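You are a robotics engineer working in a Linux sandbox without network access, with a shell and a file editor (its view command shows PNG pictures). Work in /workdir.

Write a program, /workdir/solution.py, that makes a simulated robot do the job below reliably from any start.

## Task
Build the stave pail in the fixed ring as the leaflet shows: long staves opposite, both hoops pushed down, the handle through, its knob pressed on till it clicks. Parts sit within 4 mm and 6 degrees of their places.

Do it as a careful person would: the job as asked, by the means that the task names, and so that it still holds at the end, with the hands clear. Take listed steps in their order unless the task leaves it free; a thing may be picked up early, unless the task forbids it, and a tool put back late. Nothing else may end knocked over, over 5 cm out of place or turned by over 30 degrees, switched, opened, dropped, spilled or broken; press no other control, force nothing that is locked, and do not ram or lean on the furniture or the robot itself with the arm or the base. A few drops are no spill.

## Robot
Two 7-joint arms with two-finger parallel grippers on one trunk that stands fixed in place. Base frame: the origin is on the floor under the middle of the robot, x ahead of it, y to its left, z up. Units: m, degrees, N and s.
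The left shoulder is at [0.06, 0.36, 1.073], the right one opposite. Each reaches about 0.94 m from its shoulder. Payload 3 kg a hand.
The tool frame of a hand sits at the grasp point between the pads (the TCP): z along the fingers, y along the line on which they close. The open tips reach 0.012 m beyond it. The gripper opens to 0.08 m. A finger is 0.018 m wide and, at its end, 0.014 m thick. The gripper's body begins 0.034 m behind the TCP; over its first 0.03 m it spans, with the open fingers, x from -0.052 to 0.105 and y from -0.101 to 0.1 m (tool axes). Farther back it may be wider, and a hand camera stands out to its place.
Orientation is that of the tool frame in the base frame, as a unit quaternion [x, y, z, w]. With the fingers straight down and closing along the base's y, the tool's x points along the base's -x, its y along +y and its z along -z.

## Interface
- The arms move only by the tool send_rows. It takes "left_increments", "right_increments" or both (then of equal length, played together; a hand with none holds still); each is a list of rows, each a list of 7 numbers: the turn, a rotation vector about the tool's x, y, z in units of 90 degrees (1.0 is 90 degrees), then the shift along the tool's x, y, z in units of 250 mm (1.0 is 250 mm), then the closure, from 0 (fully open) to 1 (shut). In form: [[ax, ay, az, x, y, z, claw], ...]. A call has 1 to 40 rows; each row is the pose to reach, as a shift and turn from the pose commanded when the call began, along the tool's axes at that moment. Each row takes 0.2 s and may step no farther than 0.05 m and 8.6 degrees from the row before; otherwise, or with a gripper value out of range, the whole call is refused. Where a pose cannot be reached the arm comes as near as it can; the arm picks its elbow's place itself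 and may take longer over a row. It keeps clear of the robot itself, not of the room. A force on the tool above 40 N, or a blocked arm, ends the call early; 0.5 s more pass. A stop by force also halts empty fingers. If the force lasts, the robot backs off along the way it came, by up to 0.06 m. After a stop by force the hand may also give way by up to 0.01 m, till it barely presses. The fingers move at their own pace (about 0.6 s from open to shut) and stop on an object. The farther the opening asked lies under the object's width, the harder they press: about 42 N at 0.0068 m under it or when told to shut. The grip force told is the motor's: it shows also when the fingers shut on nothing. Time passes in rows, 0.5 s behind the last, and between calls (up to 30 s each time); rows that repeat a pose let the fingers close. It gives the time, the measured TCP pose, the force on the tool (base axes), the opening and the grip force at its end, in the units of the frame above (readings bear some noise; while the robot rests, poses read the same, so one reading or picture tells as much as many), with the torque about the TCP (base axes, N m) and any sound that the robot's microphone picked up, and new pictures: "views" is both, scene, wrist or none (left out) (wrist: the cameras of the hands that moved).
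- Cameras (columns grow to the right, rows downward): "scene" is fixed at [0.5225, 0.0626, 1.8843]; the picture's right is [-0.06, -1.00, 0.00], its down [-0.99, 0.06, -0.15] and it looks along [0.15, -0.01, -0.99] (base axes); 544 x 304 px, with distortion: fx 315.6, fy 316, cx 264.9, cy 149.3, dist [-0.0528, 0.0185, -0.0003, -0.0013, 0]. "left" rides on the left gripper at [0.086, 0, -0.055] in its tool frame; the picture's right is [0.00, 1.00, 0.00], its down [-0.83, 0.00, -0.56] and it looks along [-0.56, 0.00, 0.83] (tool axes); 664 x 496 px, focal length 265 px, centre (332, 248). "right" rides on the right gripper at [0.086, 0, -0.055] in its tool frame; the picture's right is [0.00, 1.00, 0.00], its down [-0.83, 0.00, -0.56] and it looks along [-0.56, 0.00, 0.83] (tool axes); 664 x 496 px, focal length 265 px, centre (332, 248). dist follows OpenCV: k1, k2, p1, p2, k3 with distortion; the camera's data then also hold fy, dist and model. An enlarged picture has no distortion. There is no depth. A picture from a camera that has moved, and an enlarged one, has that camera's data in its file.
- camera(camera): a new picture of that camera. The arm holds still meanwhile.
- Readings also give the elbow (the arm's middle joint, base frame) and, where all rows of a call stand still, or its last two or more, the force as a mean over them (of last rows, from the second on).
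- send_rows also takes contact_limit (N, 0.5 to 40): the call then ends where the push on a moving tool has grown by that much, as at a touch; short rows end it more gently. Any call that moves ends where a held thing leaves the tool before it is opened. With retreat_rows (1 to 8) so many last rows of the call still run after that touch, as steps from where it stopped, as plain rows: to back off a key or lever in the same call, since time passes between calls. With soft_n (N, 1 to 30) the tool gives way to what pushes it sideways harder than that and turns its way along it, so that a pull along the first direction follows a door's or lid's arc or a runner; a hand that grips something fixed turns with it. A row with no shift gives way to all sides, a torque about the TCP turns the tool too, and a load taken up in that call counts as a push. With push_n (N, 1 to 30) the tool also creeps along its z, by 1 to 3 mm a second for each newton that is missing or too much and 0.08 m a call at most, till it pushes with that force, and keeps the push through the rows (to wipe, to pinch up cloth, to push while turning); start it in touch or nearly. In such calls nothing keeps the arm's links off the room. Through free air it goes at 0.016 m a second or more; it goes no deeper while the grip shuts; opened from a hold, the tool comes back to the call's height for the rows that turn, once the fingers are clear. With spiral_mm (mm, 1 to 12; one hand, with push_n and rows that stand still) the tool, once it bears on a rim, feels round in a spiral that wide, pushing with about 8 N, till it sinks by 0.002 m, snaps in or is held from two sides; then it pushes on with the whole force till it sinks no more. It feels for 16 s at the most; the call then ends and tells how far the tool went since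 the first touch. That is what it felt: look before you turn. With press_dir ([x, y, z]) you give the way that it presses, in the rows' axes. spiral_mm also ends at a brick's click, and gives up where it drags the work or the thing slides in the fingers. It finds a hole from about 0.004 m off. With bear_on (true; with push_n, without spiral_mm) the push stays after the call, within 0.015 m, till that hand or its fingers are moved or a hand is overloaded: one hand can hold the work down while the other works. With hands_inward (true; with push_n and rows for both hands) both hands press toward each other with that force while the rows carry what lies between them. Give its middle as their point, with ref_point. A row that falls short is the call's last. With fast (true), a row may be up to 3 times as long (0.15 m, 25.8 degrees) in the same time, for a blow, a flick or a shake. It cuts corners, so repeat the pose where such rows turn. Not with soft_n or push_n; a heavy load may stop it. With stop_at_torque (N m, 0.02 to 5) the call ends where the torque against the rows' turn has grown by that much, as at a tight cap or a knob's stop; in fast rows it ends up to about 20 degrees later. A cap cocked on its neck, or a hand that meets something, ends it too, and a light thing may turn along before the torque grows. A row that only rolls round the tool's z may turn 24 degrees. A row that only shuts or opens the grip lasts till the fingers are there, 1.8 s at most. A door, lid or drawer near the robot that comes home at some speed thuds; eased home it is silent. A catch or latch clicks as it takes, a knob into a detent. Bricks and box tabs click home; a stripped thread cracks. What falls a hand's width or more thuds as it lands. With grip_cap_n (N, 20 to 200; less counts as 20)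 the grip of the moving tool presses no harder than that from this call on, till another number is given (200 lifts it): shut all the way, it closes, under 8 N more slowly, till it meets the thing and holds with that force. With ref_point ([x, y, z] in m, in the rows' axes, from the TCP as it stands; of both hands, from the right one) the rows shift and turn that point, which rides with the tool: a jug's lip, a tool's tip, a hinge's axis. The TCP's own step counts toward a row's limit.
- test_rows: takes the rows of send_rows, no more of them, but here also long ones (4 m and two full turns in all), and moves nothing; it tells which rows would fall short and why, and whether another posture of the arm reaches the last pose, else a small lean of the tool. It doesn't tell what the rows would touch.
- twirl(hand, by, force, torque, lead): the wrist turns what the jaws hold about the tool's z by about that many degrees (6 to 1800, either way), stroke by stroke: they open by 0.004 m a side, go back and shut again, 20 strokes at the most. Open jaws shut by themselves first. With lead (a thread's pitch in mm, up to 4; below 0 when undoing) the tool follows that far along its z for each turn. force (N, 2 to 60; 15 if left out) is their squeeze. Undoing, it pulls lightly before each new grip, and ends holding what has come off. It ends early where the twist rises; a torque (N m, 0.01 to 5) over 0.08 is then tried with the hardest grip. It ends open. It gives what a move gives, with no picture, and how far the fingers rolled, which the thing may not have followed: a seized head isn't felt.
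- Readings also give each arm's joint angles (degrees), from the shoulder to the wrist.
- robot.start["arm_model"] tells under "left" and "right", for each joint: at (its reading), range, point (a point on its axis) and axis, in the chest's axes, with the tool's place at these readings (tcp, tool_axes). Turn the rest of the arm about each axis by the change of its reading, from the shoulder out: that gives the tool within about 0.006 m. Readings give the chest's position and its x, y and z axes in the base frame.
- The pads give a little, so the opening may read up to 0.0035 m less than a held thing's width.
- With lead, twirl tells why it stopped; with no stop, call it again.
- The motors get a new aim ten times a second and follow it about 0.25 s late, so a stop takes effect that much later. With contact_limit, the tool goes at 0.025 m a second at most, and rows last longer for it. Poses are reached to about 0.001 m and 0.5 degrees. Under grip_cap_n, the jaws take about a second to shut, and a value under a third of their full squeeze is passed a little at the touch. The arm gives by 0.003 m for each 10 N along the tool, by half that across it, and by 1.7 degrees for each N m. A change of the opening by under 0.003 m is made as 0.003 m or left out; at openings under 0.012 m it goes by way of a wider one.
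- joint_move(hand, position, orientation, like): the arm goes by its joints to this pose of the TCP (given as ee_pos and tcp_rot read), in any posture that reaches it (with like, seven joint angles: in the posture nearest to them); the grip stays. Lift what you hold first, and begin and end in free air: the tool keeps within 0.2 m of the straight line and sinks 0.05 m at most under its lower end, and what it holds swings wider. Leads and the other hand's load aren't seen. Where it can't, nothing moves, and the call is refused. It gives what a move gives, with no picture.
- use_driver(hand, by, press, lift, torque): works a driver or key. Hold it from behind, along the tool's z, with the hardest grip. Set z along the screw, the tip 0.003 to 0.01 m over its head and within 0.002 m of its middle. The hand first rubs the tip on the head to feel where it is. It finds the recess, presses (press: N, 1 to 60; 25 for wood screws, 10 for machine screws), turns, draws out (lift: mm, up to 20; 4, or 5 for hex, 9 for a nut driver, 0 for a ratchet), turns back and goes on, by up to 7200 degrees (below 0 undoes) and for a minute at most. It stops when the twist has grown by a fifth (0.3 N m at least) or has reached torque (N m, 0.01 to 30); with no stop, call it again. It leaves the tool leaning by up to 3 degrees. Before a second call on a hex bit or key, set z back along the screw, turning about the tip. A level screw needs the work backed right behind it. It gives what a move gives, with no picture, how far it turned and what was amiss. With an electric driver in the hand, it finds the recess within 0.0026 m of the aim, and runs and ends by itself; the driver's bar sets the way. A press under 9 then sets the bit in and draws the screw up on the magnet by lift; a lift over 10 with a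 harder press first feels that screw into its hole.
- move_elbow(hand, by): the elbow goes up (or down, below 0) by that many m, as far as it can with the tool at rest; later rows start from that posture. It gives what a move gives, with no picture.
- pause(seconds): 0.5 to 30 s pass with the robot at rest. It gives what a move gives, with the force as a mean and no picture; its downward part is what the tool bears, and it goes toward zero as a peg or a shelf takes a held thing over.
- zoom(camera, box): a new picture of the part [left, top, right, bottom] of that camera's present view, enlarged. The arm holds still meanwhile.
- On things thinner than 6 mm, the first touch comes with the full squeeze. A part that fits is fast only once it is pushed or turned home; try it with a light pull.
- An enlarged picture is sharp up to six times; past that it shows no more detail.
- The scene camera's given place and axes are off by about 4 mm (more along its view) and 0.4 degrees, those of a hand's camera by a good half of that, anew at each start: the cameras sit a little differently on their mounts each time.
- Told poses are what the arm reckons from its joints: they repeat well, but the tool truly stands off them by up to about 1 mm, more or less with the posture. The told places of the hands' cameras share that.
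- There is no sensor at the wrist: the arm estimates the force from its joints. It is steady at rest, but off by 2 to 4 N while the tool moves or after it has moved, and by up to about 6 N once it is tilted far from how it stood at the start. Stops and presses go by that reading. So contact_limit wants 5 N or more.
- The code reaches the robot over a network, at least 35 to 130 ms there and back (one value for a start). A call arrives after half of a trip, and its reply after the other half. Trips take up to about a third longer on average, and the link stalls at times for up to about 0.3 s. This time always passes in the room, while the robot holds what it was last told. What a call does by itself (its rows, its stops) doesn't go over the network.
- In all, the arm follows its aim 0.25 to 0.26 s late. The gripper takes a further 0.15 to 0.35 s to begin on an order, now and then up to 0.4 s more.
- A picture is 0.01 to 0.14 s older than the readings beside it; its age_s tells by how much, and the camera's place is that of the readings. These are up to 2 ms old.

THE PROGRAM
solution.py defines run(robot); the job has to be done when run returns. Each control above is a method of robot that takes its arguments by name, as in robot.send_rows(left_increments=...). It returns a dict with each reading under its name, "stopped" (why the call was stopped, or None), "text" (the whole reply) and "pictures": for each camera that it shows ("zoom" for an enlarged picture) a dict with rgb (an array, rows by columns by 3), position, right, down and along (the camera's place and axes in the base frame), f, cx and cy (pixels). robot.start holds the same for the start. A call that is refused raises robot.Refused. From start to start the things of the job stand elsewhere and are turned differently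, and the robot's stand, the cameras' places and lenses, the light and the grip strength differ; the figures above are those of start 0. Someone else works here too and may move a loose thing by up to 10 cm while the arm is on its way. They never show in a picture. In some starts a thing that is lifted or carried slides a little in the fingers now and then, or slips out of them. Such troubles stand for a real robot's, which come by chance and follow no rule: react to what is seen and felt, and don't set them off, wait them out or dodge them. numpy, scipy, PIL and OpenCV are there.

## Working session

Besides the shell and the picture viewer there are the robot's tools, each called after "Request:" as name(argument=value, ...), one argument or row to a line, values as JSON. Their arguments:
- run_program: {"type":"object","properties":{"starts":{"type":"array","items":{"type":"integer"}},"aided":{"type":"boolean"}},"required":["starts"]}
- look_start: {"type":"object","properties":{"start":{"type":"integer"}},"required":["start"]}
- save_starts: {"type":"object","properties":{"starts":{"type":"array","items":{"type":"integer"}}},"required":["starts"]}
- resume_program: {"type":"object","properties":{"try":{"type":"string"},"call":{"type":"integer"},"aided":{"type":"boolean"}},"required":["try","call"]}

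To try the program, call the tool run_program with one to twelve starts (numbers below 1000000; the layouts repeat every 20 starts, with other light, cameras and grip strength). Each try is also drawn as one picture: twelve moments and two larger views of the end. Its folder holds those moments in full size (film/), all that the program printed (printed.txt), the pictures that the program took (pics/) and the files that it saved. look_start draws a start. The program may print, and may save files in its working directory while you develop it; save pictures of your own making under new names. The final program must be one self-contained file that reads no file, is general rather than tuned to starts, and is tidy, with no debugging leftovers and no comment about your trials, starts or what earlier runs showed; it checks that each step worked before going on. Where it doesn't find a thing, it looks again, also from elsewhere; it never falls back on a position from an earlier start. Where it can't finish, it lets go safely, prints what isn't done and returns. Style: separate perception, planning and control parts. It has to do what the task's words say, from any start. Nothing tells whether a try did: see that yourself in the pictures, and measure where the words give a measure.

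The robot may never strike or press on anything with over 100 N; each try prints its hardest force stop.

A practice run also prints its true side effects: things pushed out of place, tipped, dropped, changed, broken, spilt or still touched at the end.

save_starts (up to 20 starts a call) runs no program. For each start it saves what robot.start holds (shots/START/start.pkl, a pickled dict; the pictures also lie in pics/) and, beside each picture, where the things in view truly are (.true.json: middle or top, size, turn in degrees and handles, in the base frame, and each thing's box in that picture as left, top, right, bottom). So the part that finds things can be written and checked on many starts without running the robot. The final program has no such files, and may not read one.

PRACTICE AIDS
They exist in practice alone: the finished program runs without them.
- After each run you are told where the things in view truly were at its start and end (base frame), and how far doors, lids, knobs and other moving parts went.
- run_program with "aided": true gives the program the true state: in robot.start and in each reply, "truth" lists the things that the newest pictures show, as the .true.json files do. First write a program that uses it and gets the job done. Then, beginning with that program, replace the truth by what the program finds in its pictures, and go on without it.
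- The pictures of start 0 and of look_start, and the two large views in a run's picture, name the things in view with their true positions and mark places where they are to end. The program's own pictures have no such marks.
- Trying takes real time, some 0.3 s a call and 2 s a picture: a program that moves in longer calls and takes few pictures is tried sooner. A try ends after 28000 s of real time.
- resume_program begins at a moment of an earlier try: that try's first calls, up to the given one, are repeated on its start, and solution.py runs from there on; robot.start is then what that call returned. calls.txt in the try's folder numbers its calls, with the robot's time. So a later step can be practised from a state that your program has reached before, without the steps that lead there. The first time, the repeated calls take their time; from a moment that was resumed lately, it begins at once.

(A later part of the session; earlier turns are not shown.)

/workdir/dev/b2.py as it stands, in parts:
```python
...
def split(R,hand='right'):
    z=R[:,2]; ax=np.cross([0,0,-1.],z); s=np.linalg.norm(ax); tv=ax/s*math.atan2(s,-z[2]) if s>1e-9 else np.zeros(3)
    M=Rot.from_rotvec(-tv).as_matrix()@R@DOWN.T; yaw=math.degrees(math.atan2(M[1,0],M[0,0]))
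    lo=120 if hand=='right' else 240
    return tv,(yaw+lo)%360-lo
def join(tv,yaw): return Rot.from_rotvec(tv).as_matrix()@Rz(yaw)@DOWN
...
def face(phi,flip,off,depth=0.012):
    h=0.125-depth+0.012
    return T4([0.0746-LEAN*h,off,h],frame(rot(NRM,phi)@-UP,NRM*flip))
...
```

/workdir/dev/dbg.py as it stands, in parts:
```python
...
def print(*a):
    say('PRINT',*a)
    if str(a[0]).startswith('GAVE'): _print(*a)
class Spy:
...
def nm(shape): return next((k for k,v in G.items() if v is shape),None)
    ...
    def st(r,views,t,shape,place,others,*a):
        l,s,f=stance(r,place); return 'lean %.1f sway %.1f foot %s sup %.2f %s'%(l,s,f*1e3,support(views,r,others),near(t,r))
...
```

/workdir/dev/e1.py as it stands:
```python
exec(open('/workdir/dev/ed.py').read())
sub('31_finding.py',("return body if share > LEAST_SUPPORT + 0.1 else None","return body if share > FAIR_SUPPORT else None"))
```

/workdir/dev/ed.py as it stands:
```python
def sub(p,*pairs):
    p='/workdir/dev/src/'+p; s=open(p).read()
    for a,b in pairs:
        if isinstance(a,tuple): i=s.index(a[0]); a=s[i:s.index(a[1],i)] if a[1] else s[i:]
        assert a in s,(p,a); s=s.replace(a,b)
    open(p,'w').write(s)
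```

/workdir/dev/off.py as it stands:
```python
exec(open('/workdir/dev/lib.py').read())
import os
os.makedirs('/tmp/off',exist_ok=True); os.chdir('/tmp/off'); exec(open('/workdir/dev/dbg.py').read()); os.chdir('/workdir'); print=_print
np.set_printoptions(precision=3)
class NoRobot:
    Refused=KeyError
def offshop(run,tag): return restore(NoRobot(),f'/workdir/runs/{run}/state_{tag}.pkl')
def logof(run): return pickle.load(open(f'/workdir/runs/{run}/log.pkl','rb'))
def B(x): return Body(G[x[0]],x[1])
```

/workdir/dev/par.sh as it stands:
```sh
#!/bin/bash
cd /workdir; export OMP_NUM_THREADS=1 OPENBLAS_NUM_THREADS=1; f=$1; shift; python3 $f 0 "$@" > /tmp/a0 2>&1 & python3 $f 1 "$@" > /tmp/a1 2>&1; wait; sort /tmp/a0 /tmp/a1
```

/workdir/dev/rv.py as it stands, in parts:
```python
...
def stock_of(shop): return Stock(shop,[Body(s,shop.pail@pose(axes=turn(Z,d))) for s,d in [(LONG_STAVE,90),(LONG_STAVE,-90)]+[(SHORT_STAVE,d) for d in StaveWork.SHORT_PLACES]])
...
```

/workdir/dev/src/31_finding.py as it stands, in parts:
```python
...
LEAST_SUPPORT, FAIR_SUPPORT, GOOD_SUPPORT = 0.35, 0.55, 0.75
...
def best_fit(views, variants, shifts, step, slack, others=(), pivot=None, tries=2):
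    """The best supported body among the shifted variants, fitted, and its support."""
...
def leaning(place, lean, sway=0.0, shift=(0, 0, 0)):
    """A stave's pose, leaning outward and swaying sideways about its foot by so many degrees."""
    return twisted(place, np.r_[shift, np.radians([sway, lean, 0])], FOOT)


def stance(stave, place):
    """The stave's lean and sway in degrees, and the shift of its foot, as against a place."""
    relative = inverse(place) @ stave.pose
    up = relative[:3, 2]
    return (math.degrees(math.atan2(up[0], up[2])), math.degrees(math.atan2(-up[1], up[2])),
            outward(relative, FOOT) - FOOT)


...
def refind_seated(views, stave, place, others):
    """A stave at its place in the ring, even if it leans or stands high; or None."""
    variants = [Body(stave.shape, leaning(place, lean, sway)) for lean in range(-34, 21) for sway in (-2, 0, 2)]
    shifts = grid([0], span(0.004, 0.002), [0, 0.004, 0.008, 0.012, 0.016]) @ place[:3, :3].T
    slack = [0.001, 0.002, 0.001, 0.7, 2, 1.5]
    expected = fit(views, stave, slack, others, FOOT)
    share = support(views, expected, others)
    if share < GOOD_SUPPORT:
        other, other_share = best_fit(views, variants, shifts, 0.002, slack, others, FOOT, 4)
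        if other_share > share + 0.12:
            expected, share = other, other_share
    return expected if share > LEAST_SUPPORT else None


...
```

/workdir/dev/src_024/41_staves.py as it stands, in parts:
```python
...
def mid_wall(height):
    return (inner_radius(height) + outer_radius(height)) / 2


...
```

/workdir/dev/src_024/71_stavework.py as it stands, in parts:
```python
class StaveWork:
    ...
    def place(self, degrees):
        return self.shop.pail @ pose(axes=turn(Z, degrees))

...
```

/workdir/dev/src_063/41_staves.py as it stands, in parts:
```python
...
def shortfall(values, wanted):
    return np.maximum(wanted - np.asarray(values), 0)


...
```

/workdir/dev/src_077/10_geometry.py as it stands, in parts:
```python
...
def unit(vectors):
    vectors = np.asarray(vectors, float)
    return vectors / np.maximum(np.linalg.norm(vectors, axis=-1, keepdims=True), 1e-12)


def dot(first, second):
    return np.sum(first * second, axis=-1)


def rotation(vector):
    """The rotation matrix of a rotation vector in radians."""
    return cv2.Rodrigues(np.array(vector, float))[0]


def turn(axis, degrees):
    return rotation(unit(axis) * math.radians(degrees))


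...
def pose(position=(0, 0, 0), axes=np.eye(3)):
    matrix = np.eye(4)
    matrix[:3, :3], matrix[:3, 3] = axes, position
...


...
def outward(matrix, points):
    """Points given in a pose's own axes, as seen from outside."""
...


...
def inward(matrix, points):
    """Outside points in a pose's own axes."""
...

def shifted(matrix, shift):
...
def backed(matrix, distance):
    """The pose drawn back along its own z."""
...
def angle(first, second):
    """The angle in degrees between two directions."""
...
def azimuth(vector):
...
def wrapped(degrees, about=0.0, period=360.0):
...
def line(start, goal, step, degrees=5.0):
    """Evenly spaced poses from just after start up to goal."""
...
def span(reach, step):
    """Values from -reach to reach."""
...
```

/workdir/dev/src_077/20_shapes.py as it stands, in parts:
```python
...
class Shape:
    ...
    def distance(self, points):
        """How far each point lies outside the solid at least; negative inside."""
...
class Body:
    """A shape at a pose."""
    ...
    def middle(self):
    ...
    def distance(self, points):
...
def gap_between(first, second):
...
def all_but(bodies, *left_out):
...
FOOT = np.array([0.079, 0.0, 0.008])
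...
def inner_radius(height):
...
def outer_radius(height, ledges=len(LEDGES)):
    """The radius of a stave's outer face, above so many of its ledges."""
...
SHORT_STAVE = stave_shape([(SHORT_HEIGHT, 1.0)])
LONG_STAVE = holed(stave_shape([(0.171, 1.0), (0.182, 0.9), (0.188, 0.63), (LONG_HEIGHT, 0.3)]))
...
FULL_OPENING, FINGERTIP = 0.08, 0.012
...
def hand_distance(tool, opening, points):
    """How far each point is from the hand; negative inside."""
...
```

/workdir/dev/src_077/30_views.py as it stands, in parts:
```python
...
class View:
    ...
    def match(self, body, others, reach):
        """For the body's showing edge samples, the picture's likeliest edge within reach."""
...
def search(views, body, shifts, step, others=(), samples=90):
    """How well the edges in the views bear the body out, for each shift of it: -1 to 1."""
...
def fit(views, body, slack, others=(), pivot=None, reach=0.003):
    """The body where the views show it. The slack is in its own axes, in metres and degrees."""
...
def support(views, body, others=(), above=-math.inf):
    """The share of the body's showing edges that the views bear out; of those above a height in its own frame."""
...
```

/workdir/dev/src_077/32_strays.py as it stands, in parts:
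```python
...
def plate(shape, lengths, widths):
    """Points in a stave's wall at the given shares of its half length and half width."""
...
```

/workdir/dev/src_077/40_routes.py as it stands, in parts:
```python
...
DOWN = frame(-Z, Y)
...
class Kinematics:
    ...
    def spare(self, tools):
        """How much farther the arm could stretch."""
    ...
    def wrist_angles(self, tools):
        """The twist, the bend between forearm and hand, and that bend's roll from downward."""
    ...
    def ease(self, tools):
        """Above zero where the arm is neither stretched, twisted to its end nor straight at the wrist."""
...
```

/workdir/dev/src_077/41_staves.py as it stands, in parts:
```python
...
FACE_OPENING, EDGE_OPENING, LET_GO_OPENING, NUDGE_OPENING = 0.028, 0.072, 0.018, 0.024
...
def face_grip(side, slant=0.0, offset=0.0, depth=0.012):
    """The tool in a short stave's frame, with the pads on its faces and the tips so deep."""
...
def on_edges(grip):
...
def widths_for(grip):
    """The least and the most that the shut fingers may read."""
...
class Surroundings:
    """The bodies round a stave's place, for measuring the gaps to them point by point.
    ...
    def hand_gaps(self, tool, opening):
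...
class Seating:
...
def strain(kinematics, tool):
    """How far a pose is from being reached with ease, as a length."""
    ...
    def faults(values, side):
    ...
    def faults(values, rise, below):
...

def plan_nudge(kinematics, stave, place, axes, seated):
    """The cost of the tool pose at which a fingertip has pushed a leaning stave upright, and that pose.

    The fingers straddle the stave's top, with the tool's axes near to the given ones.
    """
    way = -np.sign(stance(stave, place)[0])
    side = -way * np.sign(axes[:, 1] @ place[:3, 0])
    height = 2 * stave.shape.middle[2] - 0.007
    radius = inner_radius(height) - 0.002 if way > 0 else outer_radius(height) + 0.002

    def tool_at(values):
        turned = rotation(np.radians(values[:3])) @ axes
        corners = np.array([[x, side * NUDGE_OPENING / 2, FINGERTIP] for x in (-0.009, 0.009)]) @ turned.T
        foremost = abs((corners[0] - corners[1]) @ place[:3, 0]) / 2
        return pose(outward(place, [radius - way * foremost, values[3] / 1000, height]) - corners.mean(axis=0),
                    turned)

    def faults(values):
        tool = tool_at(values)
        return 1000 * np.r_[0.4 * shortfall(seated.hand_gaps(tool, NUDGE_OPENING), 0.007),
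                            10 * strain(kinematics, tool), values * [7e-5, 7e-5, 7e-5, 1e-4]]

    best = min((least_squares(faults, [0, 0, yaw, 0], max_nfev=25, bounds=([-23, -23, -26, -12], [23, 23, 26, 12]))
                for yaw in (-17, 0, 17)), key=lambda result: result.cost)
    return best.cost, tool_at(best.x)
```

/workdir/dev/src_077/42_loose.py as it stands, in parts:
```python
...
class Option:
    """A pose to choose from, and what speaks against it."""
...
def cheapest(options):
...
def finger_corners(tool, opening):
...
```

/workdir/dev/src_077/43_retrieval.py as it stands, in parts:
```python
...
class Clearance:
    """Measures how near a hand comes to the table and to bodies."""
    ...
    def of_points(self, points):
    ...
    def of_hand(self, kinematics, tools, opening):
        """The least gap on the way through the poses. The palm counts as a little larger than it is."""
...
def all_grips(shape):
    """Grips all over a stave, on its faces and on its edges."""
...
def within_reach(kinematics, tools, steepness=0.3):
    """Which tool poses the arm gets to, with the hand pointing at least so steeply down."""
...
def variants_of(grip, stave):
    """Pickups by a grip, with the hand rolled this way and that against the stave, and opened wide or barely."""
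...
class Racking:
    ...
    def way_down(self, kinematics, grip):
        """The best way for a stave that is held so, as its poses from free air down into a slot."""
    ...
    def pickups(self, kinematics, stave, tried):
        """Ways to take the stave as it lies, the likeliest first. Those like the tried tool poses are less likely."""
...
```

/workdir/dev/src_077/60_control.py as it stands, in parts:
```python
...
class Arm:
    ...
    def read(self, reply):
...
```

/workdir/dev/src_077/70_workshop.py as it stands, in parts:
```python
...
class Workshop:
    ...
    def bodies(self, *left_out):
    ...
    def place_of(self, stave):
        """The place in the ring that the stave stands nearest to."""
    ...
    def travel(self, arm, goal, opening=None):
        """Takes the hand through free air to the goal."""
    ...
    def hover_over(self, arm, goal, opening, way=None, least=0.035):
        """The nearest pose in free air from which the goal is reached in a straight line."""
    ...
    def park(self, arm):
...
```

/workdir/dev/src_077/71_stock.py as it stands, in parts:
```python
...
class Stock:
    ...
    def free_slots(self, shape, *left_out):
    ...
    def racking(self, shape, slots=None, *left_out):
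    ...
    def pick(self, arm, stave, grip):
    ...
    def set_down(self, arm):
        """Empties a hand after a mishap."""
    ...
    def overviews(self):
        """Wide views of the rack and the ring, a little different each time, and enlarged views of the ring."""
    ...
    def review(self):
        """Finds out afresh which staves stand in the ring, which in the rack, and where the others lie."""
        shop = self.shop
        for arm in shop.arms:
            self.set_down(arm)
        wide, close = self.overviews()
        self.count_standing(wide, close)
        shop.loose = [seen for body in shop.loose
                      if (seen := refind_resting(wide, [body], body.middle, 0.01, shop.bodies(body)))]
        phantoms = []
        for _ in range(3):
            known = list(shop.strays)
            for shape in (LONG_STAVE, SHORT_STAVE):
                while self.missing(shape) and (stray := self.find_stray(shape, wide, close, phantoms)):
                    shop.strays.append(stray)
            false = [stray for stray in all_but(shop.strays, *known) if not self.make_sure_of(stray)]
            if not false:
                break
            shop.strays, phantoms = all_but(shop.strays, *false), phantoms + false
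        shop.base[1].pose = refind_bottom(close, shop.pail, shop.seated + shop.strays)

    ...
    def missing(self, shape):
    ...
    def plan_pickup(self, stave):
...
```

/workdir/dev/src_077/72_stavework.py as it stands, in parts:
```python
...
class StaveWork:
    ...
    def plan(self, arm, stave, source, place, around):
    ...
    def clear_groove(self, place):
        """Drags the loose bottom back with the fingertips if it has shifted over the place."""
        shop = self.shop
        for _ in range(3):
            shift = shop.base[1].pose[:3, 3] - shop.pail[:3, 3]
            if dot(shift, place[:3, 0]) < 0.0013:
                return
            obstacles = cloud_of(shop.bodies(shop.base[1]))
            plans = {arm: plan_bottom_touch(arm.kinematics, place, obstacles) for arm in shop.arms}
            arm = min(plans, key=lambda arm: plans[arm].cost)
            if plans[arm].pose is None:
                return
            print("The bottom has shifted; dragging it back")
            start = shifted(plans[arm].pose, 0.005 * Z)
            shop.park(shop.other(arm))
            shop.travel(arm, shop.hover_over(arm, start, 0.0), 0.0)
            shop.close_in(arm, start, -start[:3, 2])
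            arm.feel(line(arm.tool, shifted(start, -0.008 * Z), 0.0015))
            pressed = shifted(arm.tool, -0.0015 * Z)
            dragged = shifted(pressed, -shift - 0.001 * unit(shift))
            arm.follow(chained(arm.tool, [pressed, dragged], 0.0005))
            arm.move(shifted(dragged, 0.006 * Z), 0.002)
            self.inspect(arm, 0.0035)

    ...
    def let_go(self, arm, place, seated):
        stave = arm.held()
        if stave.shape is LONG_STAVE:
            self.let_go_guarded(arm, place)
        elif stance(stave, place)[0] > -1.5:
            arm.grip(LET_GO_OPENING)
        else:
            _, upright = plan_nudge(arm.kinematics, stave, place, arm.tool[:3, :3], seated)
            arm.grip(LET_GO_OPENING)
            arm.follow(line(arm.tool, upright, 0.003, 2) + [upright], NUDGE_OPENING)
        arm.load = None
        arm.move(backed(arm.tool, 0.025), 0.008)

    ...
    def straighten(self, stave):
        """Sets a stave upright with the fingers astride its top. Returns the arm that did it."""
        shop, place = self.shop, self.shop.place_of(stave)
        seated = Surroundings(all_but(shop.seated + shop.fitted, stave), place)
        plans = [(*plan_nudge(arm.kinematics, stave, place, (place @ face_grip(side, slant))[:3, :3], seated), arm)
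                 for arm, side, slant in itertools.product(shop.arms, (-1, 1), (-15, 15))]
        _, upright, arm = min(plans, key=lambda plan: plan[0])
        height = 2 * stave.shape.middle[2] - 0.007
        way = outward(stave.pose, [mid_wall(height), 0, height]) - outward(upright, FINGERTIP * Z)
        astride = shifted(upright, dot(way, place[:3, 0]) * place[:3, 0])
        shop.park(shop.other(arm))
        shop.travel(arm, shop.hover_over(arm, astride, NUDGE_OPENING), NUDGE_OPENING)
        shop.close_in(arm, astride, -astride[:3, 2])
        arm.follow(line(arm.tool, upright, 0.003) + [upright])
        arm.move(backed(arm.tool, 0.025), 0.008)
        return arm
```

```bash
cd /workdir; python3 - <<'E'
exec(open('dev/ed.py').read())
sub('31_finding.py',("""    expected = fit(views, stave, slack, others, FOOT)
    share = support(views, expected, others)
    if share < GOOD_SUPPORT:
        other, other_share = best_fit(views, variants, shifts, 0.002, slack, others, FOOT, 4)
        if other_share > share + 0.12:
            expected, share = other, other_share
    return expected if share > LEAST_SUPPORT else None
""","""    best = fit(views, stave, slack, others, FOOT)
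    share = support(views, best, others)
    for aside in (-0.002, 0.002):
        if share < GOOD_SUPPORT:
            other = fit(views, Body(stave.shape, stave.pose @ pose(aside * Y)), slack, others, FOOT, 0.0015)
            if (other_share := support(views, other, others)) > share + 0.05:
                best, share = other, other_share
    if share < GOOD_SUPPORT:
        other, other_share = best_fit(views, variants, shifts, 0.002, slack, others, FOOT, 4)
        if other_share > share + 0.12:
            best, share = other, other_share
    return best if share > LEAST_SUPPORT else None
"""))
E
dev/par.sh dev/t45.py
```

```text
069_start87 786 [-126, -90, -54, -18, 18, 54, 90] 89:-0/0.82/0.80 -90:0/0.83/0.82 -54:0/0.74/0.80 -18:0/0.55/0.76 17:0/0.61/0.75 53:-0/0.70/0.70 -126:-0/0.80/0.76 16
069_start88 402 [-90, -54, -18, 18, 90] 90:0/0.80/0.85 -89:0/0.74/0.79 -53:0/0.79/0.82 -17:-0/0.82/0.90 18:0/0.83/0.84 54:-0/0.49/0.16 15
069_start89 911 [-54, 90] 90:-0/0.76/0.79 -53:-0/0.76/0.86 17
069_start90 541 [-90, -54, -18, 18, 90] 89:0/0.76/0.81 -90:-0/0.74/0.76 -54:-0/0.84/0.84 -18:0/0.92/0.92 17:0/0.82/0.91 53:-0/0.37/0.07 13
077_start100 250 [90] 90:0/0.77/0.82 20
077_start100 632 [-54, -18, 18, 54, 90] 90:-0/0.68/0.74 -53:0/0.66/0.75 -17:-0/0.44/0.58 18:-0/0.65/0.66 54:0/0.74/0.73 24
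077_start101 431 [-90, -54, -18, 18, 90] 90:-0/0.82/0.83 -89:0/0.79/0.81 -53:0/0.75/0.85 -17:0/0.76/0.81 18:-5/0.92/0.91 54:-0/0.45/0.15 -125:-0/0.35/0.16 16
077_start103 458 [-90, -54, -18, 90] 90:0/0.79/0.83 -89:-0/0.79/0.82 -53:0/0.70/0.85 -17:0/0.69/0.85 18:-29/0.86/0.88 54:-27/0.37/0.20 19
077_start103 662 [-90, -54, -18, 18, 54, 90] 90:0/0.81/0.86 -89:-0/0.79/0.82 -53:-0/0.65/0.77 -17:-0/0.62/0.76 18:-1/0.76/0.89 54:19/0.80/0.82 17
077_start98 549 [-90, -54, -18, 18, 90] 89:-0/0.76/0.80 -90:-0/0.75/0.78 -54:0/0.79/0.86 -18:-0/0.78/0.87 17:-0/0.83/0.90 53:-1/0.48/0.10 15
077_start99 199 [] 17:-33/0.37/0.20 17
077_start99 513 [-162, -126, 54, 90, 126, 162] 89:0/0.88/0.86 53:-0/0.85/0.84 -126:-0/0.76/0.79 125:0/0.84/0.94 -162:0/0.75/0.76 161:0/0.81/0.92 10
```

```bash
cd /workdir; python3 - <<'E'
exec(open('dev/ed.py').read())
sub('41_staves.py',(("def plan_nudge(","    way = -np.sign"),'''def plan_nudge(kinematics, stave, place, axes, seated, lead=None):
    """The cost of the tool pose at which a fingertip has pushed a leaning stave upright, and that pose.

    The fingers straddle the stave's top, with the tool's axes near to the given ones. If they
    have yet to get there, `lead` is the shift from that pose to where they do.
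    """
'''),
(("    def faults(values):\n        tool = tool_at(values)","    return best.cost, tool_at"),'''    def faults(values):
        tools = [tool_at(values)] if lead is None else [tool_at(values), shifted(tool_at(values), lead)]
        gaps = np.min([seated.hand_gaps(tool, NUDGE_OPENING) for tool in tools], axis=0)
        return 1000 * np.r_[0.4 * shortfall(gaps, 0.007), 10 * strain(kinematics, np.array(tools)),
                            values * [7e-5, 7e-5, 7e-5, 1e-4]]

    limits = np.array([23, 23, 26, 12])
    best = min((least_squares(faults, [0, 0, yaw, 0], max_nfev=25, bounds=(-limits, limits))
                for yaw in (-17, 0, 17)), key=lambda result: result.cost)
'''))
sub('72_stavework.py',(("        plans = [(*plan_nudge(arm.kinematics, stave, place, (place","        shop.park(shop.other(arm))\n        shop.travel(arm, shop.hover_over(arm, astride"),
'''        height = 2 * stave.shape.middle[2] - 0.007
        top = outward(place, [mid_wall(height), 0, height])
        lead = outward(stave.pose, inward(place, top)) - top
        plans = [(*plan_nudge(arm.kinematics, stave, place, (place @ face_grip(side, slant))[:3, :3], seated, lead), arm)
                 for arm, side, slant in itertools.product(shop.arms, (-1, 1), (-30, -15, 15, 30))]
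        _, upright, arm = min(plans, key=lambda plan: plan[0])
        astride = shifted(upright, lead + dot(top - outward(upright, FINGERTIP * Z), place[:3, 0]) * place[:3, 0])
'''))
E
cat > /tmp/c.py <<'E'
exec(open('/workdir/dev/rv.py').read())
shop=offshop('077_start103','r662'); shop.strays=[]
for deg,lean in ((54,19),(18,-29),(18,10),(-18,10),(-54,12),(18,19),(-18,-20),(54,-15),(18,-5)):
    stave=min(shop.seated,key=lambda s:abs(wrapped(azimuth(s.pose[:3,0])-deg))); place=shop.place_of(stave)
    for s in shop.seated: s.pose=shop.place_of(s)
    stave.pose=leaning(place,lean)
    seated = Surroundings(all_but(shop.seated + shop.fitted, stave), place); t=time.time()
    height = 2 * stave.shape.middle[2] - 0.007
    top = outward(place, [mid_wall(height), 0, height])
    lead = outward(stave.pose, inward(place, top)) - top
    plans = [(*plan_nudge(arm.kinematics, stave, place, (place @ face_grip(side, slant))[:3, :3], seated, lead), arm)
                 for arm, side, slant in itertools.product(shop.arms, (-1, 1), (-30, -15, 15, 30))]
    c, upright, arm = min(plans, key=lambda plan: plan[0])
    astride = shifted(upright, lead + dot(top - outward(upright, FINGERTIP * Z), place[:3, 0]) * place[:3, 0])
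    print(deg,lean,arm.name,round(c,1),'spare',arm.kinematics.spare(np.array([astride,upright]))*1e3,'z',astride[:3,2],'own gap %.1f'%(1e3*min(hand_distance(backed(astride,d),NUDGE_OPENING,stave.cloud).min() for d in (0,.01,.02))),'others %.1f'%(1e3*min(seated.hand_gaps(x,NUDGE_OPENING).min() for x in line(astride,upright,.004))),round(time.time()-t))
E
python3 /tmp/c.py
```

```text
54 19 left 68.2 spare [ 4.738 21.087] z [ 0.145 -0.318 -0.937] own gap 2.6 others -1.9 8
18 -29 left 1.3 spare [48.334  5.047] z [ 0.266  0.127 -0.956] own gap 3.4 others -1.6 7
18 10 left 0.8 spare [ 2.565 20.844] z [ 0.301 -0.058 -0.952] own gap 3.5 others 6.5 8
-18 10 left 1.2 spare [ 1.408 24.227] z [ 0.334 -0.203 -0.921] own gap 2.6 others 6.3 9
-54 12 left 14.7 spare [ 5.218 23.512] z [ 0.214 -0.455 -0.865] own gap -0.7 others 2.1 9
18 19 left 12.9 spare [ 3.681 35.069] z [ 0.397 -0.065 -0.916] own gap 1.6 others 0.9 9
-18 -20 left 0.8 spare [45.33   5.001] z [ 0.238 -0.283 -0.929] own gap 5.1 others 6.8 10
54 -15 left 3.4 spare [13.193  5.015] z [ 0.167  0.29  -0.942] own gap 4.0 others 4.4 9
18 -5 left 0.2 spare [16.677  5.001] z [ 0.212 -0.127 -0.969] own gap 6.3 others 6.1 8
```

```bash
cd /workdir; python3 - <<'E'
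exec(open('dev/ed.py').read())
sub('41_staves.py',(("def plan_nudge(",None),'''def plan_nudge(kinematics, stave, place, axes, seated, shares):
    """The tool's poses while a fingertip pushes a leaning stave upright, with its axes near to the given ones.

    The fingers straddle the stave's top. The poses are those at some shares of the way, from 0
    where the top is now to 1 where it has been pushed to.
    """
    way = -np.sign(stance(stave, place)[0])
    side = -way * np.sign(axes[:, 1] @ place[:3, 0])
    height = 2 * stave.shape.middle[2] - 0.007
    radius = inner_radius(height) - 0.002 if way > 0 else outer_radius(height) + 0.002
    top = inward(place, outward(stave.pose, [mid_wall(height), 0, height]))

    def tools_at(values):
        turned = rotation(np.radians(values[:3])) @ axes
        corners = np.array([[x, side * NUDGE_OPENING / 2, FINGERTIP] for x in (-0.009, 0.009)]) @ turned.T
        foremost = abs((corners[0] - corners[1]) @ place[:3, 0]) / 2
        upright = outward(place, [radius - way * foremost, values[3] / 1000, height]) - corners.mean(axis=0)
        back = top - inward(place, upright + FINGERTIP * turned[:, 2])
        back = place[:3, :3] @ [back[0], top[1], top[2] - height]
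        return np.array([pose(upright + (1 - share) * back, turned) for share in shares])

    def faults(values):
        tools = tools_at(values)
        gaps = np.min([seated.hand_gaps(tool, NUDGE_OPENING) for tool in tools], axis=0)
        return 1000 * np.r_[0.4 * shortfall(gaps, 0.007), 10 * strain(kinematics, tools),
                            values * [7e-5, 7e-5, 7e-5, 1e-4]]

    best = min((least_squares(faults, [0, 0, yaw, 0], max_nfev=25, bounds=([-23, -23, -26, -12], [23, 23, 26, 12]))
                for yaw in (-17, 0, 17)), key=lambda result: result.cost)
    return Option(best.cost, tools_at(best.x))


'''))
sub('72_stavework.py',(("        height = 2 * stave.shape.middle[2] - 0.007\n        top = outward(place","        shop.park(shop.other(arm))\n        shop.travel(arm, shop.hover_over(arm, astride"),
'''        grips = [place @ face_grip(side, slant) for side in (-1, 1) for slant in (-25, -10, 10, 25)]
        plans = {arm: cheapest(plan_nudge(arm.kinematics, stave, place, grip[:3, :3], seated, np.linspace(0, 1, 4))
                               for grip in grips) for arm in shop.arms}
        arm = min(plans, key=lambda arm: plans[arm].cost)
        astride, *_, upright = plans[arm].pose
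'''),
("            _, upright = plan_nudge(arm.kinematics, stave, place, arm.tool[:3, :3], seated)\n","            upright, = plan_nudge(arm.kinematics, stave, place, arm.tool[:3, :3], seated, [1]).pose\n"))
E
cat > /tmp/c.py <<'E'
exec(open('/workdir/dev/rv.py').read())
shop=offshop('077_start103','r662'); shop.strays=[]
for deg,lean in ((54,19),(18,-29),(18,10),(-18,10),(-54,12),(18,19),(-18,-20),(54,-15),(18,-5)):
    stave=min(shop.seated,key=lambda s:abs(wrapped(azimuth(s.pose[:3,0])-deg))); place=shop.place_of(stave)
    for s in shop.seated: s.pose=shop.place_of(s)
    stave.pose=leaning(place,lean)
    seated = Surroundings(all_but(shop.seated + shop.fitted, stave), place); t=time.time()
    grips = [place @ face_grip(side, slant) for side in (-1, 1) for slant in (-25, -10, 10, 25)]
    plans = {arm: cheapest(plan_nudge(arm.kinematics, stave, place, grip[:3, :3], seated, np.linspace(0, 1, 4))
                               for grip in grips) for arm in shop.arms}
    arm = min(plans, key=lambda arm: plans[arm].cost); c=plans[arm].cost
    astride, *_, upright = plans[arm].pose
    print(deg,lean,arm.name,round(c,1),'spare',arm.kinematics.spare(np.array([astride,upright]))*1e3,'z',astride[:3,2],'own gap %.1f'%(1e3*min(hand_distance(backed(astride,d),NUDGE_OPENING,stave.cloud).min() for d in (0,.01,.02))),'others %.1f'%(1e3*min(seated.hand_gaps(x,NUDGE_OPENING).min() for x in line(astride,upright,.004))),round(time.time()-t))
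E
python3 /tmp/c.py
```

```text
54 19 left 75.7 spare [ 5.087 21.569] z [ 0.144 -0.347 -0.927] own gap 2.6 others -1.9 14
18 -29 left 24.1 spare [65.755 24.017] z [ 0.392  0.214 -0.895] own gap 2.8 others 1.4 15
18 10 left 1.4 spare [ 4.999 22.296] z [ 0.349  0.071 -0.934] own gap 1.8 others 6.7 14
-18 10 left 1.4 spare [ 4.999 26.577] z [ 0.346 -0.235 -0.908] own gap 1.4 others 5.9 15
-54 12 left 17.8 spare [ 4.979 23.048] z [ 0.207 -0.467 -0.86 ] own gap -1.1 others 2.2 16
18 19 left 25.1 spare [ 4.877 33.656] z [ 0.444  0.078 -0.892] own gap -1.4 others -1.1 14
-18 -20 left 1.1 spare [45.335  5.   ] z [ 0.282 -0.143 -0.949] own gap 4.7 others 6.4 16
54 -15 left 2.2 spare [12.468  4.999] z [ 0.182  0.353 -0.918] own gap 3.2 others 5.2 14
18 -5 left 0.3 spare [16.286  4.999] z [ 0.219 -0.078 -0.973] own gap 6.5 others 6.9 15
```

```bash
cd /workdir; python3 - <<'E'
exec(open('dev/ed.py').read())
sub('71_stock.py',('''        """Finds out afresh which staves stand in the ring, which in the rack, and where the others lie."""
        shop = self.shop
        for arm in shop.arms:
            self.set_down(arm)
        wide, close = self.overviews()
''','''        """Empties the hands and looks the staves over; twice, if one is missing."""
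        for arm in self.shop.arms:
            self.set_down(arm)
        self.take_stock()
        if self.missing(LONG_STAVE) or self.missing(SHORT_STAVE):
            self.take_stock()

    def take_stock(self):
        """Finds out afresh which staves stand in the ring, which in the rack, and where the others lie."""
        shop = self.shop
        wide, close = self.overviews()
'''))
E
cat > /tmp/c.py <<'E'
exec(open('/workdir/dev/rv.py').read())
shop=offshop('077_start99','p209'); stock=stock_of(shop); st=shop.strays[0]
rk=stock.racking(st.shape,None,st)
for arm in shop.arms:
    k=arm.kinematics
    picks = [pick for grip in all_grips(st.shape) for pick in variants_of(grip, st)]
    tools = np.array([(pick.tool, shifted(pick.tool, 0.1 * Z)) for pick in picks])
    for steep in (.5,.3):
        ok=within_reach(k, tools, steep).all(axis=1); e=(k.ease(tools) > 0).all(axis=1)
        print(arm.name,steep,len(picks),'reach',ok.sum(),'ease',(ok&e).sum())
        ws=Clearance([st,*rk.clearance.bodies],shop.table_height); n=[0,0,0]; good=[]
        for p in itertools.compress(picks,ok):
            if ws.of_points(finger_corners(p.tool,p.opening)).min()>.0005:
                n[0]+=1
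                g=rk.clearance.of_hand(k,[p.tool],round(np.mean(widths_for(p.grip)),3))
                if g>0: n[1]+=1; good.append(p)
        print(n)
        for p in good[:8]: print('  ','edge' if on_edges(p.grip) else 'face',p.tool[:3,3],p.tool[:3,2],'%.1f'%(p.cost*1e3),'ease %.2f'%k.ease(p.tool),'spare %.3f'%k.spare(p.tool), 'bend',k.wrist_angles(p.tool)[1])
    P=list(itertools.islice(rk.pickups(k,st,[]),60)); print('pickups',len(P))
    print([ (round(rk.way_down(k,p.grip).cost,3)) for p in P[:20]])
print(stock.free_slots(st.shape,st).__len__())
E
python3 /tmp/c.py
```

```text
left 0.5 16440 reach 522 ease 372
[18, 0, 0]
left 0.3 16440 reach 746 ease 504
[36, 0, 0]
pickups 0
[]
right 0.5 16440 reach 168 ease 48
[18, 0, 0]
right 0.3 16440 reach 332 ease 148
[36, 0, 0]
pickups 0
[]
2
```

```bash
cd /workdir; cat > /tmp/c.py <<'E'
import glob,re,numpy as np
out=[]
for f in sorted(glob.glob('runs/0[67][0-9]_*/dbg.txt')):
    run=f.split('/')[1]; seen=[]
    for l in open(f):
        m=re.match(r'\[(\d+)\] PICKUP \[(.*?)\] out \[(.*?)\] up \[(.*?)\] (None|\()',l)
        if m:
            c=np.array(m[2].split(),float)
            if all(np.linalg.norm(c-s)>12 for s in seen):
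                seen.append(c); out.append((run,int(m[1]),c.round(),m[4],m[5]))
print(len(out),sum(o[4]=='None' for o in out))
for o in out:
    if o[4]=='None': print(o[:4], bool(glob.glob('runs/%s/state_p%d.pkl'%o[:2])))
E
python3 /tmp/c.py
```

```text
49 21
('065_start69', 215, array([892., -13., 768.]), '-1.3  9.5  2.8') True
('065_start69', 373, array([836., -31., 766.]), ' 9.1 -0.4  4.1') True
('065_start69', 536, array([808.,  85., 776.]), '  0.  -10.    0.8') True
('065_start69', 822, array([909., -14., 767.]), '-2.3  9.3  2.8') True
('065_start70', 298, array([823.,  12., 778.]), '-0.9  9.9  0.5') True
('065_start70', 458, array([795.,  85., 782.]), '-1.1 -9.9  0.8') True
('065_start70', 797, array([810.,  12., 778.]), '-0.6 10.   0.1') True
('065_start70', 814, array([960., -95., 745.]), ' 4.5 -8.9 -0.8') True
('065_start70', 830, array([945., -66., 747.]), ' 4.5 -8.9 -0.7') True
('065_start70', 1545, array([ 783., -180.,  811.]), '-0. -0. 10.') True
('065_start70', 1967, array([859., -98., 843.]), '1.6 0.1 9.9') True
('065_start71', 168, array([916.,  15., 742.]), ' 8.5  5.3 -0.6') True
('065_start72', 279, array([948., -69., 766.]), ' 9.9  0.9 -1.4') True
('068_start83', 1228, array([734.,  -8., 746.]), '-9.   4.2 -0.9') True
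('069_start89', 452, array([897., -66., 771.]), ' 9.3  1.  -3.4') True
('069_start90', 724, array([787., 133., 759.]), ' 5.9 -8.1  0.2') True
('069_start91', 225, array([ 993., -146.,  748.]), '6.1 7.9 0.7') True
('069_start92', 1707, array([978., 197., 751.]), ' 3.2 -9.5 -0.2') True
('069_start92', 1878, array([988., 216., 750.]), ' 1.6 -9.9 -0.3') True
('077_start100', 393, array([896., -76., 774.]), ' 9.7  0.1 -2.4') True
('077_start99', 209, array([862.,  40., 778.]), '-0.3 10.   0.5') True
```

```bash
cd /workdir; cat >> dev/rv.py <<'E'
HARD=[('065_start69',215),('065_start69',373),('065_start69',536),('065_start69',822),('065_start70',298),('065_start70',458),('065_start70',797),('065_start70',830),('065_start71',168),('065_start72',279),('068_start83',1228),('069_start89',452),('069_start90',724),('069_start91',225),('069_start92',1707),('077_start100',393),('077_start99',209)]
def hard(run,c):
    shop=offshop(run,'p%d'%c); l=next(l for l in open(f'/workdir/runs/{run}/dbg.txt') if l.startswith('[%d] PICKUP'%c) and 'None' in l)
    m=np.array(re.search(r'PICKUP \[(.*?)\]',l)[1].split(),float)/1e3
    return shop,stock_of(shop),min(shop.strays,key=lambda s:np.linalg.norm(s.middle-m))
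E
cat > dev/t46.py <<'E'
exec(open('/workdir/dev/rv.py').read())
for k,(run,c) in enumerate(HARD):
    if k%2!=int(sys.argv[1]): continue
    shop,stock,st=hard(run,c); t=time.time(); r=stock.plan_pickup(st)
    print(run,c,nm(st.shape)[0],(st.middle*1e3).round(),'up',st.pose[:3,2].round(1),'out',st.pose[:3,0].round(1),'seated',len(shop.seated),'racked',len(shop.racked),r and (r[0].name,round(r[1].cost*1e3,1),'edge' if on_edges(r[1].grip) else 'face'),round(time.time()-t),flush=True)
E
dev/par.sh dev/t46.py
```

```text
065_start69 215 L [892. -13. 768.] up [-0.1  1.   0.3] out [ 0.2 -0.3  1. ] seated 1 racked 8 None 3
065_start69 373 S [836. -31. 766.] up [ 0.9 -0.   0.4] out [-0.4  0.   0.9] seated 1 racked 7 None 5
065_start69 536 L [808.  85. 776.] up [ 0.  -1.   0.1] out [-0.   0.1  1. ] seated 1 racked 6 None 6
065_start69 822 L [909. -14. 767.] up [-0.2  0.9  0.3] out [ 0.1 -0.3  1. ] seated 1 racked 7 None 3
065_start70 298 L [823.  12. 778.] up [-0.1  1.   0.1] out [ 0.  -0.1  1. ] seated 1 racked 8 None 9
065_start70 458 L [795.  85. 782.] up [-0.1 -1.   0.1] out [-0.3  0.1  1. ] seated 1 racked 7 None 5
065_start70 797 L [810.  11. 778.] up [-0.1  1.   0. ] out [ 0. -0.  1.] seated 1 racked 6 ('left', np.float64(4.4), 'edge') 7
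065_start70 830 S [945. -66. 747.] up [ 0.4 -0.9 -0.1] out [-0.   0.1 -1. ] seated 1 racked 6 None 1
065_start71 168 L [916.  15. 742.] up [ 0.8  0.5 -0.1] out [-0.1  0.  -1. ] seated 0 racked 9 None 1
065_start72 279 L [948. -69. 766.] up [ 1.   0.1 -0.1] out [ 0.1 -0.   1. ] seated 0 racked 9 None 2
068_start83 1228 S [734.  -8. 746.] up [-0.9  0.4 -0.1] out [ 0.  -0.2 -1. ] seated 8 racked 0 ('right', np.float64(11.2), 'edge') 14
069_start89 452 L [897. -66. 771.] up [ 0.9  0.1 -0.3] out [-0.3 -0.  -0.9] seated 1 racked 8 None 4
069_start90 724 S [787. 133. 759.] up [ 0.6 -0.8  0. ] out [-0.1 -0.   1. ] seated 5 racked 3 None 4
069_start91 225 L [ 993. -146.  748.] up [0.6 0.8 0.1] out [-0.  -0.1  1. ] seated 1 racked 8 None 1
069_start92 1707 L [978. 197. 751.] up [ 0.3 -0.9 -0. ] out [-0.2 -0.1 -1. ] seated 5 racked 3 None 1
077_start100 393 L [897. -76. 774.] up [ 1.   0.  -0.2] out [ 0.2 -0.   1. ] seated 1 racked 8 None 3
077_start99 209 L [862.  40. 777.] up [-0.   1.   0.1] out [-0.  -0.1  1. ] seated 0 racked 9 None 2
```

```bash
cd /workdir; cat > dev/t47.py <<'E'
exec(open('/workdir/dev/rv.py').read())
run,c=[('077_start99',209),('065_start69',536)][int(sys.argv[1])]
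shop,stock,st=hard(run,c); P=st.pose.copy(); m=st.middle.copy()
if not int(sys.argv[1]):
  for arm in shop.arms:
    for tilt in (0,12,25,40,55):
        out=[]
        for y in (-.15,-.05,0,.05,.1,.15):
            T=np.array([pose([x,y,.78],turn(Y,-tilt)@DOWN) for x in np.arange(.6,1,.002)]); out.append(T[arm.kinematics.spare(T)>.001][-1,0,3])
        print('a',arm.name,tilt,np.array(out))
for dx in (0,-.02,-.04,-.06,-.09):
    o=[]
    for yaw in (-50,-25,0,25,50):
        R=turn(Z,yaw); st.pose=pose(m+dx*X)@pose(axes=R)@pose(-m)@P
        r=stock.plan_pickup(st); o.append('%s%s%.0f'%(r[0].name[0],'e' if on_edges(r[1].grip) else 'f',r[1].cost*1e3) if r else '-')
    print(run,'%.2f'%-dx,o,flush=True)
E
dev/par.sh dev/t47.py
```

```text
065_start69 0.00 ['le11', '-', '-', '-', '-']
065_start69 0.02 ['le6', '-', '-', '-', 'le11']
065_start69 0.04 ['le2', 'le5', '-', 'le11', 're6']
065_start69 0.06 ['le2', 'le3', 'le16', 'le13', 're9']
065_start69 0.09 ['le1', 'le2', 'le4', 're5', 're8']
077_start99 0.00 ['re6', '-', '-', 'le6', 'le6']
077_start99 0.02 ['re6', '-', 'le6', 'le6', 'le6']
077_start99 0.04 ['le5', 'le4', 'le6', 'le6', 'le11']
077_start99 0.06 ['le3', 'le3', 'le6', 'le10', 'le11']
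077_start99 0.09 ['le2', 'le6', 'le11', 'le11', 're8']
a left 0 [0.678 0.748 0.774 0.798 0.816 0.832]
a left 12 [0.716 0.786 0.814 0.836 0.856 0.87 ]
a left 25 [0.75  0.818 0.846 0.868 0.888 0.902]
a left 40 [0.776 0.844 0.87  0.892 0.91  0.926]
a left 55 [0.788 0.854 0.88  0.9   0.918 0.93 ]
a right 0 [0.832 0.798 0.774 0.746 0.714 0.676]
a right 12 [0.87  0.836 0.812 0.784 0.752 0.714]
a right 25 [0.902 0.868 0.846 0.818 0.786 0.748]
a right 40 [0.924 0.892 0.87  0.842 0.812 0.774]
a right 55 [0.93  0.9   0.878 0.854 0.824 0.788]
```

```bash
cd /workdir; cat >> dev/src/43_retrieval.py <<'E'
@dataclass
class Drag:
    """A way to draw a stave along by a shift, with the shut fingertips pressed on its upper face."""
    cost: float
    tool: np.ndarray
    shift: np.ndarray


def touches_on(kinematics, stave, clearance):
    """Tool poses at which the shut fingertips rest on a stave that lies flat; the best for each of some spots."""
    tips = finger_corners(np.eye(4), 0.0)
    for share in span(0.8, 0.2):
        column = outward(stave.pose, plate(stave.shape, [share], [0])) + np.arange(0, 0.02, 0.001)[:, None] * Z
        spot = column[np.argmax(stave.distance(column) > 0)]
        options = []
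        for aside, tilt, roll in itertools.product((-30, 0, 30), range(0, 66, 5), range(0, 360, 45)):
            axes = turn(Z, azimuth(spot - kinematics.shoulder) + aside) @ turn(Y, -tilt) @ DOWN @ turn(Z, roll)
            corners = tips @ axes.T
            tool = pose(spot - corners[corners[:, 2] < corners[:, 2].min() + 0.001].mean(axis=0), axes)
            tools = np.array([shifted(tool, rise * Z) for rise in (-0.004, 0.03, 0.08)])
            if kinematics.ease(tools).min() > 0.2 and kinematics.spare(tools).min() > 0.004:
                options.append(Option(0.02 * abs(share) + 1e-4 * (tilt + 0.3 * abs(aside)), tool))
        for option in sorted(options, key=lambda option: option.cost):
            if clearance.of_hand(kinematics, [shifted(option.pose, rise * Z) for rise in (0, 0.03, 0.08)], 0.0) > 0.004:
                yield option
                break


def plan_drags(kinematics, stave, fixtures, movables, table_height):
    """Ways to draw a fallen stave nearer to the arm, on which it meets nothing that could be knocked over."""
    def depth_in(bodies, shift):
        moved = Body(stave.shape, shifted(stave.pose, shift))
        return max(0.0, *(-gap_between(moved, body) for body in bodies))

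    if abs(stave.pose[2, 0]) < 0.7:
        return
    clearance = Clearance(fixtures + movables, table_height)
    near = [body for body in movables if np.linalg.norm(body.middle - stave.middle) < 0.25]
    touches = list(touches_on(kinematics, stave, clearance))
    home = unit((kinematics.shoulder - stave.middle) * [1, 1, 0])
    for aside, length in itertools.product(range(-75, 76, 15), (0.03, 0.06)):
        shift = length * turn(Z, aside) @ home
        steps = np.arange(0.01, length + 0.001, 0.01)[:, None] * unit(shift)
        if all(gap_between(Body(stave.shape, shifted(stave.pose, step)), body) > min(gap_between(stave, body), 0.006)
               for step in steps for body in near):
            blocked = sum(depth_in(fixtures, step) - depth_in(fixtures, 0 * Z) > 0.002 for step in steps)
            for touch in touches:
                if clearance.of_hand(kinematics, [shifted(touch.pose, step) for step in steps], 0.0) > 0.002:
                    yield Drag(touch.cost + 0.012 * blocked - shift @ home, touch.pose, shift)


E
cat > dev/t48.py <<'E'
exec(open('/workdir/dev/rv.py').read())
for k,(run,c) in enumerate(HARD):
    if k%2!=int(sys.argv[1]): continue
    shop,stock,st=hard(run,c); t=time.time()
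    fx=[shop.rack,*shop.base]; mv=shop.bodies(st,*fx)
    D=sorted(((d,a) for a in shop.arms for d in plan_drags(a.kinematics,st,fx,mv,shop.table_height)),key=lambda x:x[0].cost); t1=time.time()-t
    P=st.pose.copy(); m=st.middle; o=[]; seen=[]
    for d,a in D:
        if len(seen)<5 and all(np.linalg.norm(d.shift-s)>.012 for s in seen):
            seen.append(d.shift); st.pose=shifted(P,d.shift); r=stock.plan_pickup(st)
            o.append('%s%.0f%s@%s:%s'%(a.name[0],d.cost*1e3,(d.shift[:2]*1e3).round().astype(int),((d.tool[:2,3]-m[:2])*1e3).round().astype(int),'Y' if r else '-'))
    print(run[4:],c,nm(st.shape)[0],(m*1e3).round(),len(D),' '.join(o).replace('  ',' '),round(t1),flush=True)
E
dev/par.sh dev/t48.py
```

```text
start100 393 L [897. -76. 774.] 2 l7[-1 30]@[-70  1]:Y 10
start69 215 L [892. -13. 768.] 6 l23[-27 12]@[-4 60]:- l27[-30 -3]@[-4 60]:- l31[-59 10]@[-4 60]:- l37[-60 -6]@[-4 60]:- 8
start69 373 S [836. -31. 766.] 30 l-40[-60 -3]@[-15 -4]:- l-18[-30 -2]@[-4 -4]:- l-3[-27 14]@[9 0]:- l-2[-59 12]@[-4 -4]:- l3[-54 27]@[9 0]:- 16
start69 536 L [808.  85. 776.] 0  22
start69 822 L [909. -14. 767.] 0  4
start70 298 L [823.  12. 778.] 23 l-50[-35 49]@[12 -1]:Y l-24[-17 24]@[12 -1]:Y l-9[-3 30]@[ 13 -21]:Y r-5[ -2 -30]@[-1 39]:- 10
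start70 458 L [795.  85. 782.] 0  22
start70 797 L [810.  11. 778.] 22 l-17[-5 60]@[ 2 55]:Y l-14[-3 30]@[ 9 -4]:Y l-2[10 59]@[ 2 55]:Y r2[ 6 -29]@[ 2 40]:Y r23[ 12 -59]@[-1 58]:Y 7
start70 830 S [945. -66. 747.] 0  4
start71 168 L [916.  15. 742.] 0  8
start72 279 L [948. -69. 766.] 0  7
start83 1228 S [734.  -8. 746.] 152 l-53[-53 29]@[-7 6]:Y l-51[-58 14]@[-7 6]:Y l-45[-60 -1]@[-7 6]:Y l-23[-26 14]@[-7 6]:Y r-20[-30  1]@[-8 10]:Y 22
start89 452 L [897. -66. 771.] 4 l-20[-19 57]@[-69 -5]:Y l1[-9 29]@[-69 -5]:Y l15[ 6 29]@[-69 -5]:Y 9
start90 724 S [787. 133. 759.] 0  32
start91 225 L [ 993. -146.  748.] 0  5
start92 1707 L [978. 197. 751.] 0  5
start99 209 L [862.  40. 777.] 153 l-58[-56 22]@[ 3 -1]:Y l-55[-48 36]@[ 3 -1]:Y l-55[-60  7]@[ 3 -1]:Y l-49[-37 47]@[ 3 -1]:Y l-49[-59 -9]@[ 3 -1]:Y 10
```

```bash
cd /workdir; cat > /tmp/c.py <<'E'
exec(open('/workdir/dev/rv.py').read())
for k,(run,c) in enumerate([HARD[i] for i in (2,3,5,8,9,12)]):
    if k%2!=int(sys.argv[1]): continue
    shop,stock,st=hard(run,c)
    fx=[shop.rack,*shop.base]; mv=shop.bodies(st,*fx); cl=Clearance(fx+mv,shop.table_height)
    print(run,c,(st.middle*1e3).round(),'seated',[round(azimuth(s.pose[:3,0])) for s in shop.seated],'gaps',['%s %.0f'%((b.middle[:2]*1e3).round(),gap_between(st,b)*1e3) for b in mv if gap_between(st,b)<.02],[(a.name,[((t.pose[:2,3]*1e3).round().astype(int).tolist(),round(angle(t.pose[:3,2],-Z))) for t in touches_on(a.kinematics,st,cl)]) for a in shop.arms],[ (round(1e3*max(a.kinematics.spare(pose(p+.012*Z-.012*(turn(Z,azimuth(p-a.kinematics.shoulder))@turn(Y,-60)@-Z),turn(Z,azimuth(p-a.kinematics.shoulder))@turn(Y,-60)@DOWN)) for a in shop.arms))) for p in outward(st.pose,plate(st.shape,(-.9,0,.9),[0]))])
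E
dev/par.sh /tmp/c.py
```

```text
065_start69 536 [808.  85. 776.] seated [18] gaps ['[807.  85.] -1', '[835. -31.] 7'] [('left', []), ('right', [])] [124, 102, 73]
065_start69 822 [909. -14. 767.] seated [18] gaps ['[825. -30.] 2', '[879. 122.] 18'] [('left', [([885, 57], 60)]), ('right', [])] [-12, -12, 30]
065_start70 458 [795.  85. 782.] seated [-18] gaps ['[794.  85.] -1'] [('left', []), ('right', [])] [131, 115, 92]
065_start71 168 [916.  15. 742.] seated [] gaps [] [('left', []), ('right', [])] [41, -27, -76]
065_start72 279 [948. -69. 766.] seated [] gaps [] [('left', []), ('right', [])] [51, -31, -114]
069_start90 724 [787. 133. 759.] seated [18, -18, -54, -90, 90] gaps ['[811. 172.] 0'] [('left', []), ('right', [])] [166, 126, 84]
```

```bash
cd /workdir; python3 - <<'E'
s=open('dev/rv.py').read()
s=s.replace("    return shop,stock_of(shop),min(shop.strays,key=lambda s:np.linalg.norm(s.middle-m))","""    st=min(shop.strays,key=lambda s:np.linalg.norm(s.middle-m)); shop.strays=[st]
    if run<'066' and c>300: shop.seated=[]
    return shop,stock_of(shop),st""")
open('dev/rv.py','w').write(s)
exec(open('dev/ed.py').read())
sub('43_retrieval.py',("span(0.8, 0.2):\n        column","span(0.9, 0.225):\n        column"),("(-30, 0, 30), range(0, 66, 5), range(0, 360, 45)","(-40, -20, 0, 20, 40), range(0, 66, 5), range(0, 360, 45)"))
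s=open('dev/t48.py').read()
s=s.replace("enumerate(HARD):","enumerate([HARD[i] for i in (0,1,2,3,5,8,9)]*2):").replace("    fx=[","    if k>=7: shop.racked=[]\n    print(run[4:],c,k>=7,'pickup',bool(stock.plan_pickup(st)),end=' ')\n    fx=[").replace("print(run[4:],c,nm","print(nm")
open('dev/t49.py','w').write(s)
E
dev/par.sh dev/t49.py
```

```text
start69 215 False pickup False L [892. -13. 768.] 14 l24[-27 12]@[-3 66]:- l28[-30 -3]@[-3 66]:- l32[-59 10]@[-3 66]:- l34[-19 -23]@[-3 66]:- l38[-60 -6]@[-3 66]:- 11
start69 215 True pickup False L [892. -13. 768.] 28 l20[-27 12]@[-7 42]:- l24[-30 -3]@[-7 42]:- l26[-55 25]@[-7 42]:Y l28[-59 10]@[-7 42]:Y l30[-19 -23]@[-7 42]:- 8
start69 373 False pickup False S [836. -31. 766.] 29 l-44[-60 -3]@[-5 -3]:- l-18[-30 -2]@[-5 -3]:- l-3[-27 14]@[9 0]:- l-2[-59 12]@[-5 -3]:- l3[-54 27]@[9 0]:- 27
start69 373 True pickup True S [836. -31. 766.] 155 r-50[-60  7]@[4 2]:Y r-24[-30  4]@[4 2]:Y r-8[-59 -8]@[4 2]:Y l3[-54 27]@[9 0]:Y l10[-22 20]@[9 0]:Y 16
start69 536 False pickup True L [808.  85. 776.] 252 r-57[-52 -31]@[2 1]:Y r-49[-42 -43]@[ 0 21]:Y r-43[-29 -52]@[ 0 21]:Y r-31[-58 -16]@[2 1]:Y r-27[-26 -15]@[2 1]:Y 18
start69 536 True pickup True L [808.  85. 776.] 316 r-57[-52 -31]@[2 1]:Y r-55[-42 -43]@[2 1]:Y r-49[-29 -52]@[2 1]:Y r-39[-15 -58]@[2 1]:Y r-31[-58 -16]@[2 1]:Y 12
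start69 822 False pickup False L [909. -14. 767.] 39 l6[-24 -18]@[-18 81]:Y l13[-30  5]@[-16 61]:Y l20[-59  9]@[-16 61]:Y l25[-23 19]@[-16 61]:Y l26[-60 -7]@[-16 61]:Y 9
start69 822 True pickup False L [909. -14. 767.] 44 l3[-24 -18]@[-16 61]:Y l13[-30  5]@[-16 61]:Y l20[-59  9]@[-16 61]:Y l24[-56 -22]@[-16 61]:Y l24[-48 -35]@[-16 61]:Y 9
start70 458 False pickup True L [795.  85. 782.] 275 r-57[-51 -31]@[3 1]:Y r-55[-41 -43]@[3 1]:Y r-44[-29 -53]@[ 4 22]:Y r-31[-58 -17]@[3 1]:Y r-27[-26 -16]@[3 1]:Y 14
start70 458 True pickup True L [795.  85. 782.] 348 r-57[-51 -31]@[3 1]:Y r-55[-41 -43]@[3 1]:Y r-49[-29 -53]@[3 1]:Y r-40[-14 -58]@[3 1]:Y r-31[-58 -17]@[3 1]:Y 13
start71 168 False pickup False L [916.  15. 742.] 0  9
start71 168 True pickup False L [916.  15. 742.] 0  8
start72 279 False pickup False L [948. -69. 766.] 0  10
start72 279 True pickup True L [948. -69. 766.] 44 r-14[-12 -59]@[-61 -5]:Y r-9[-20 -22]@[-61 -5]:Y r-2[-27 -53]@[-61 -5]:Y r-2[-29 -9]@[-61 -5]:Y r1[-40 -45]@[-61 -5]:Y 12
```

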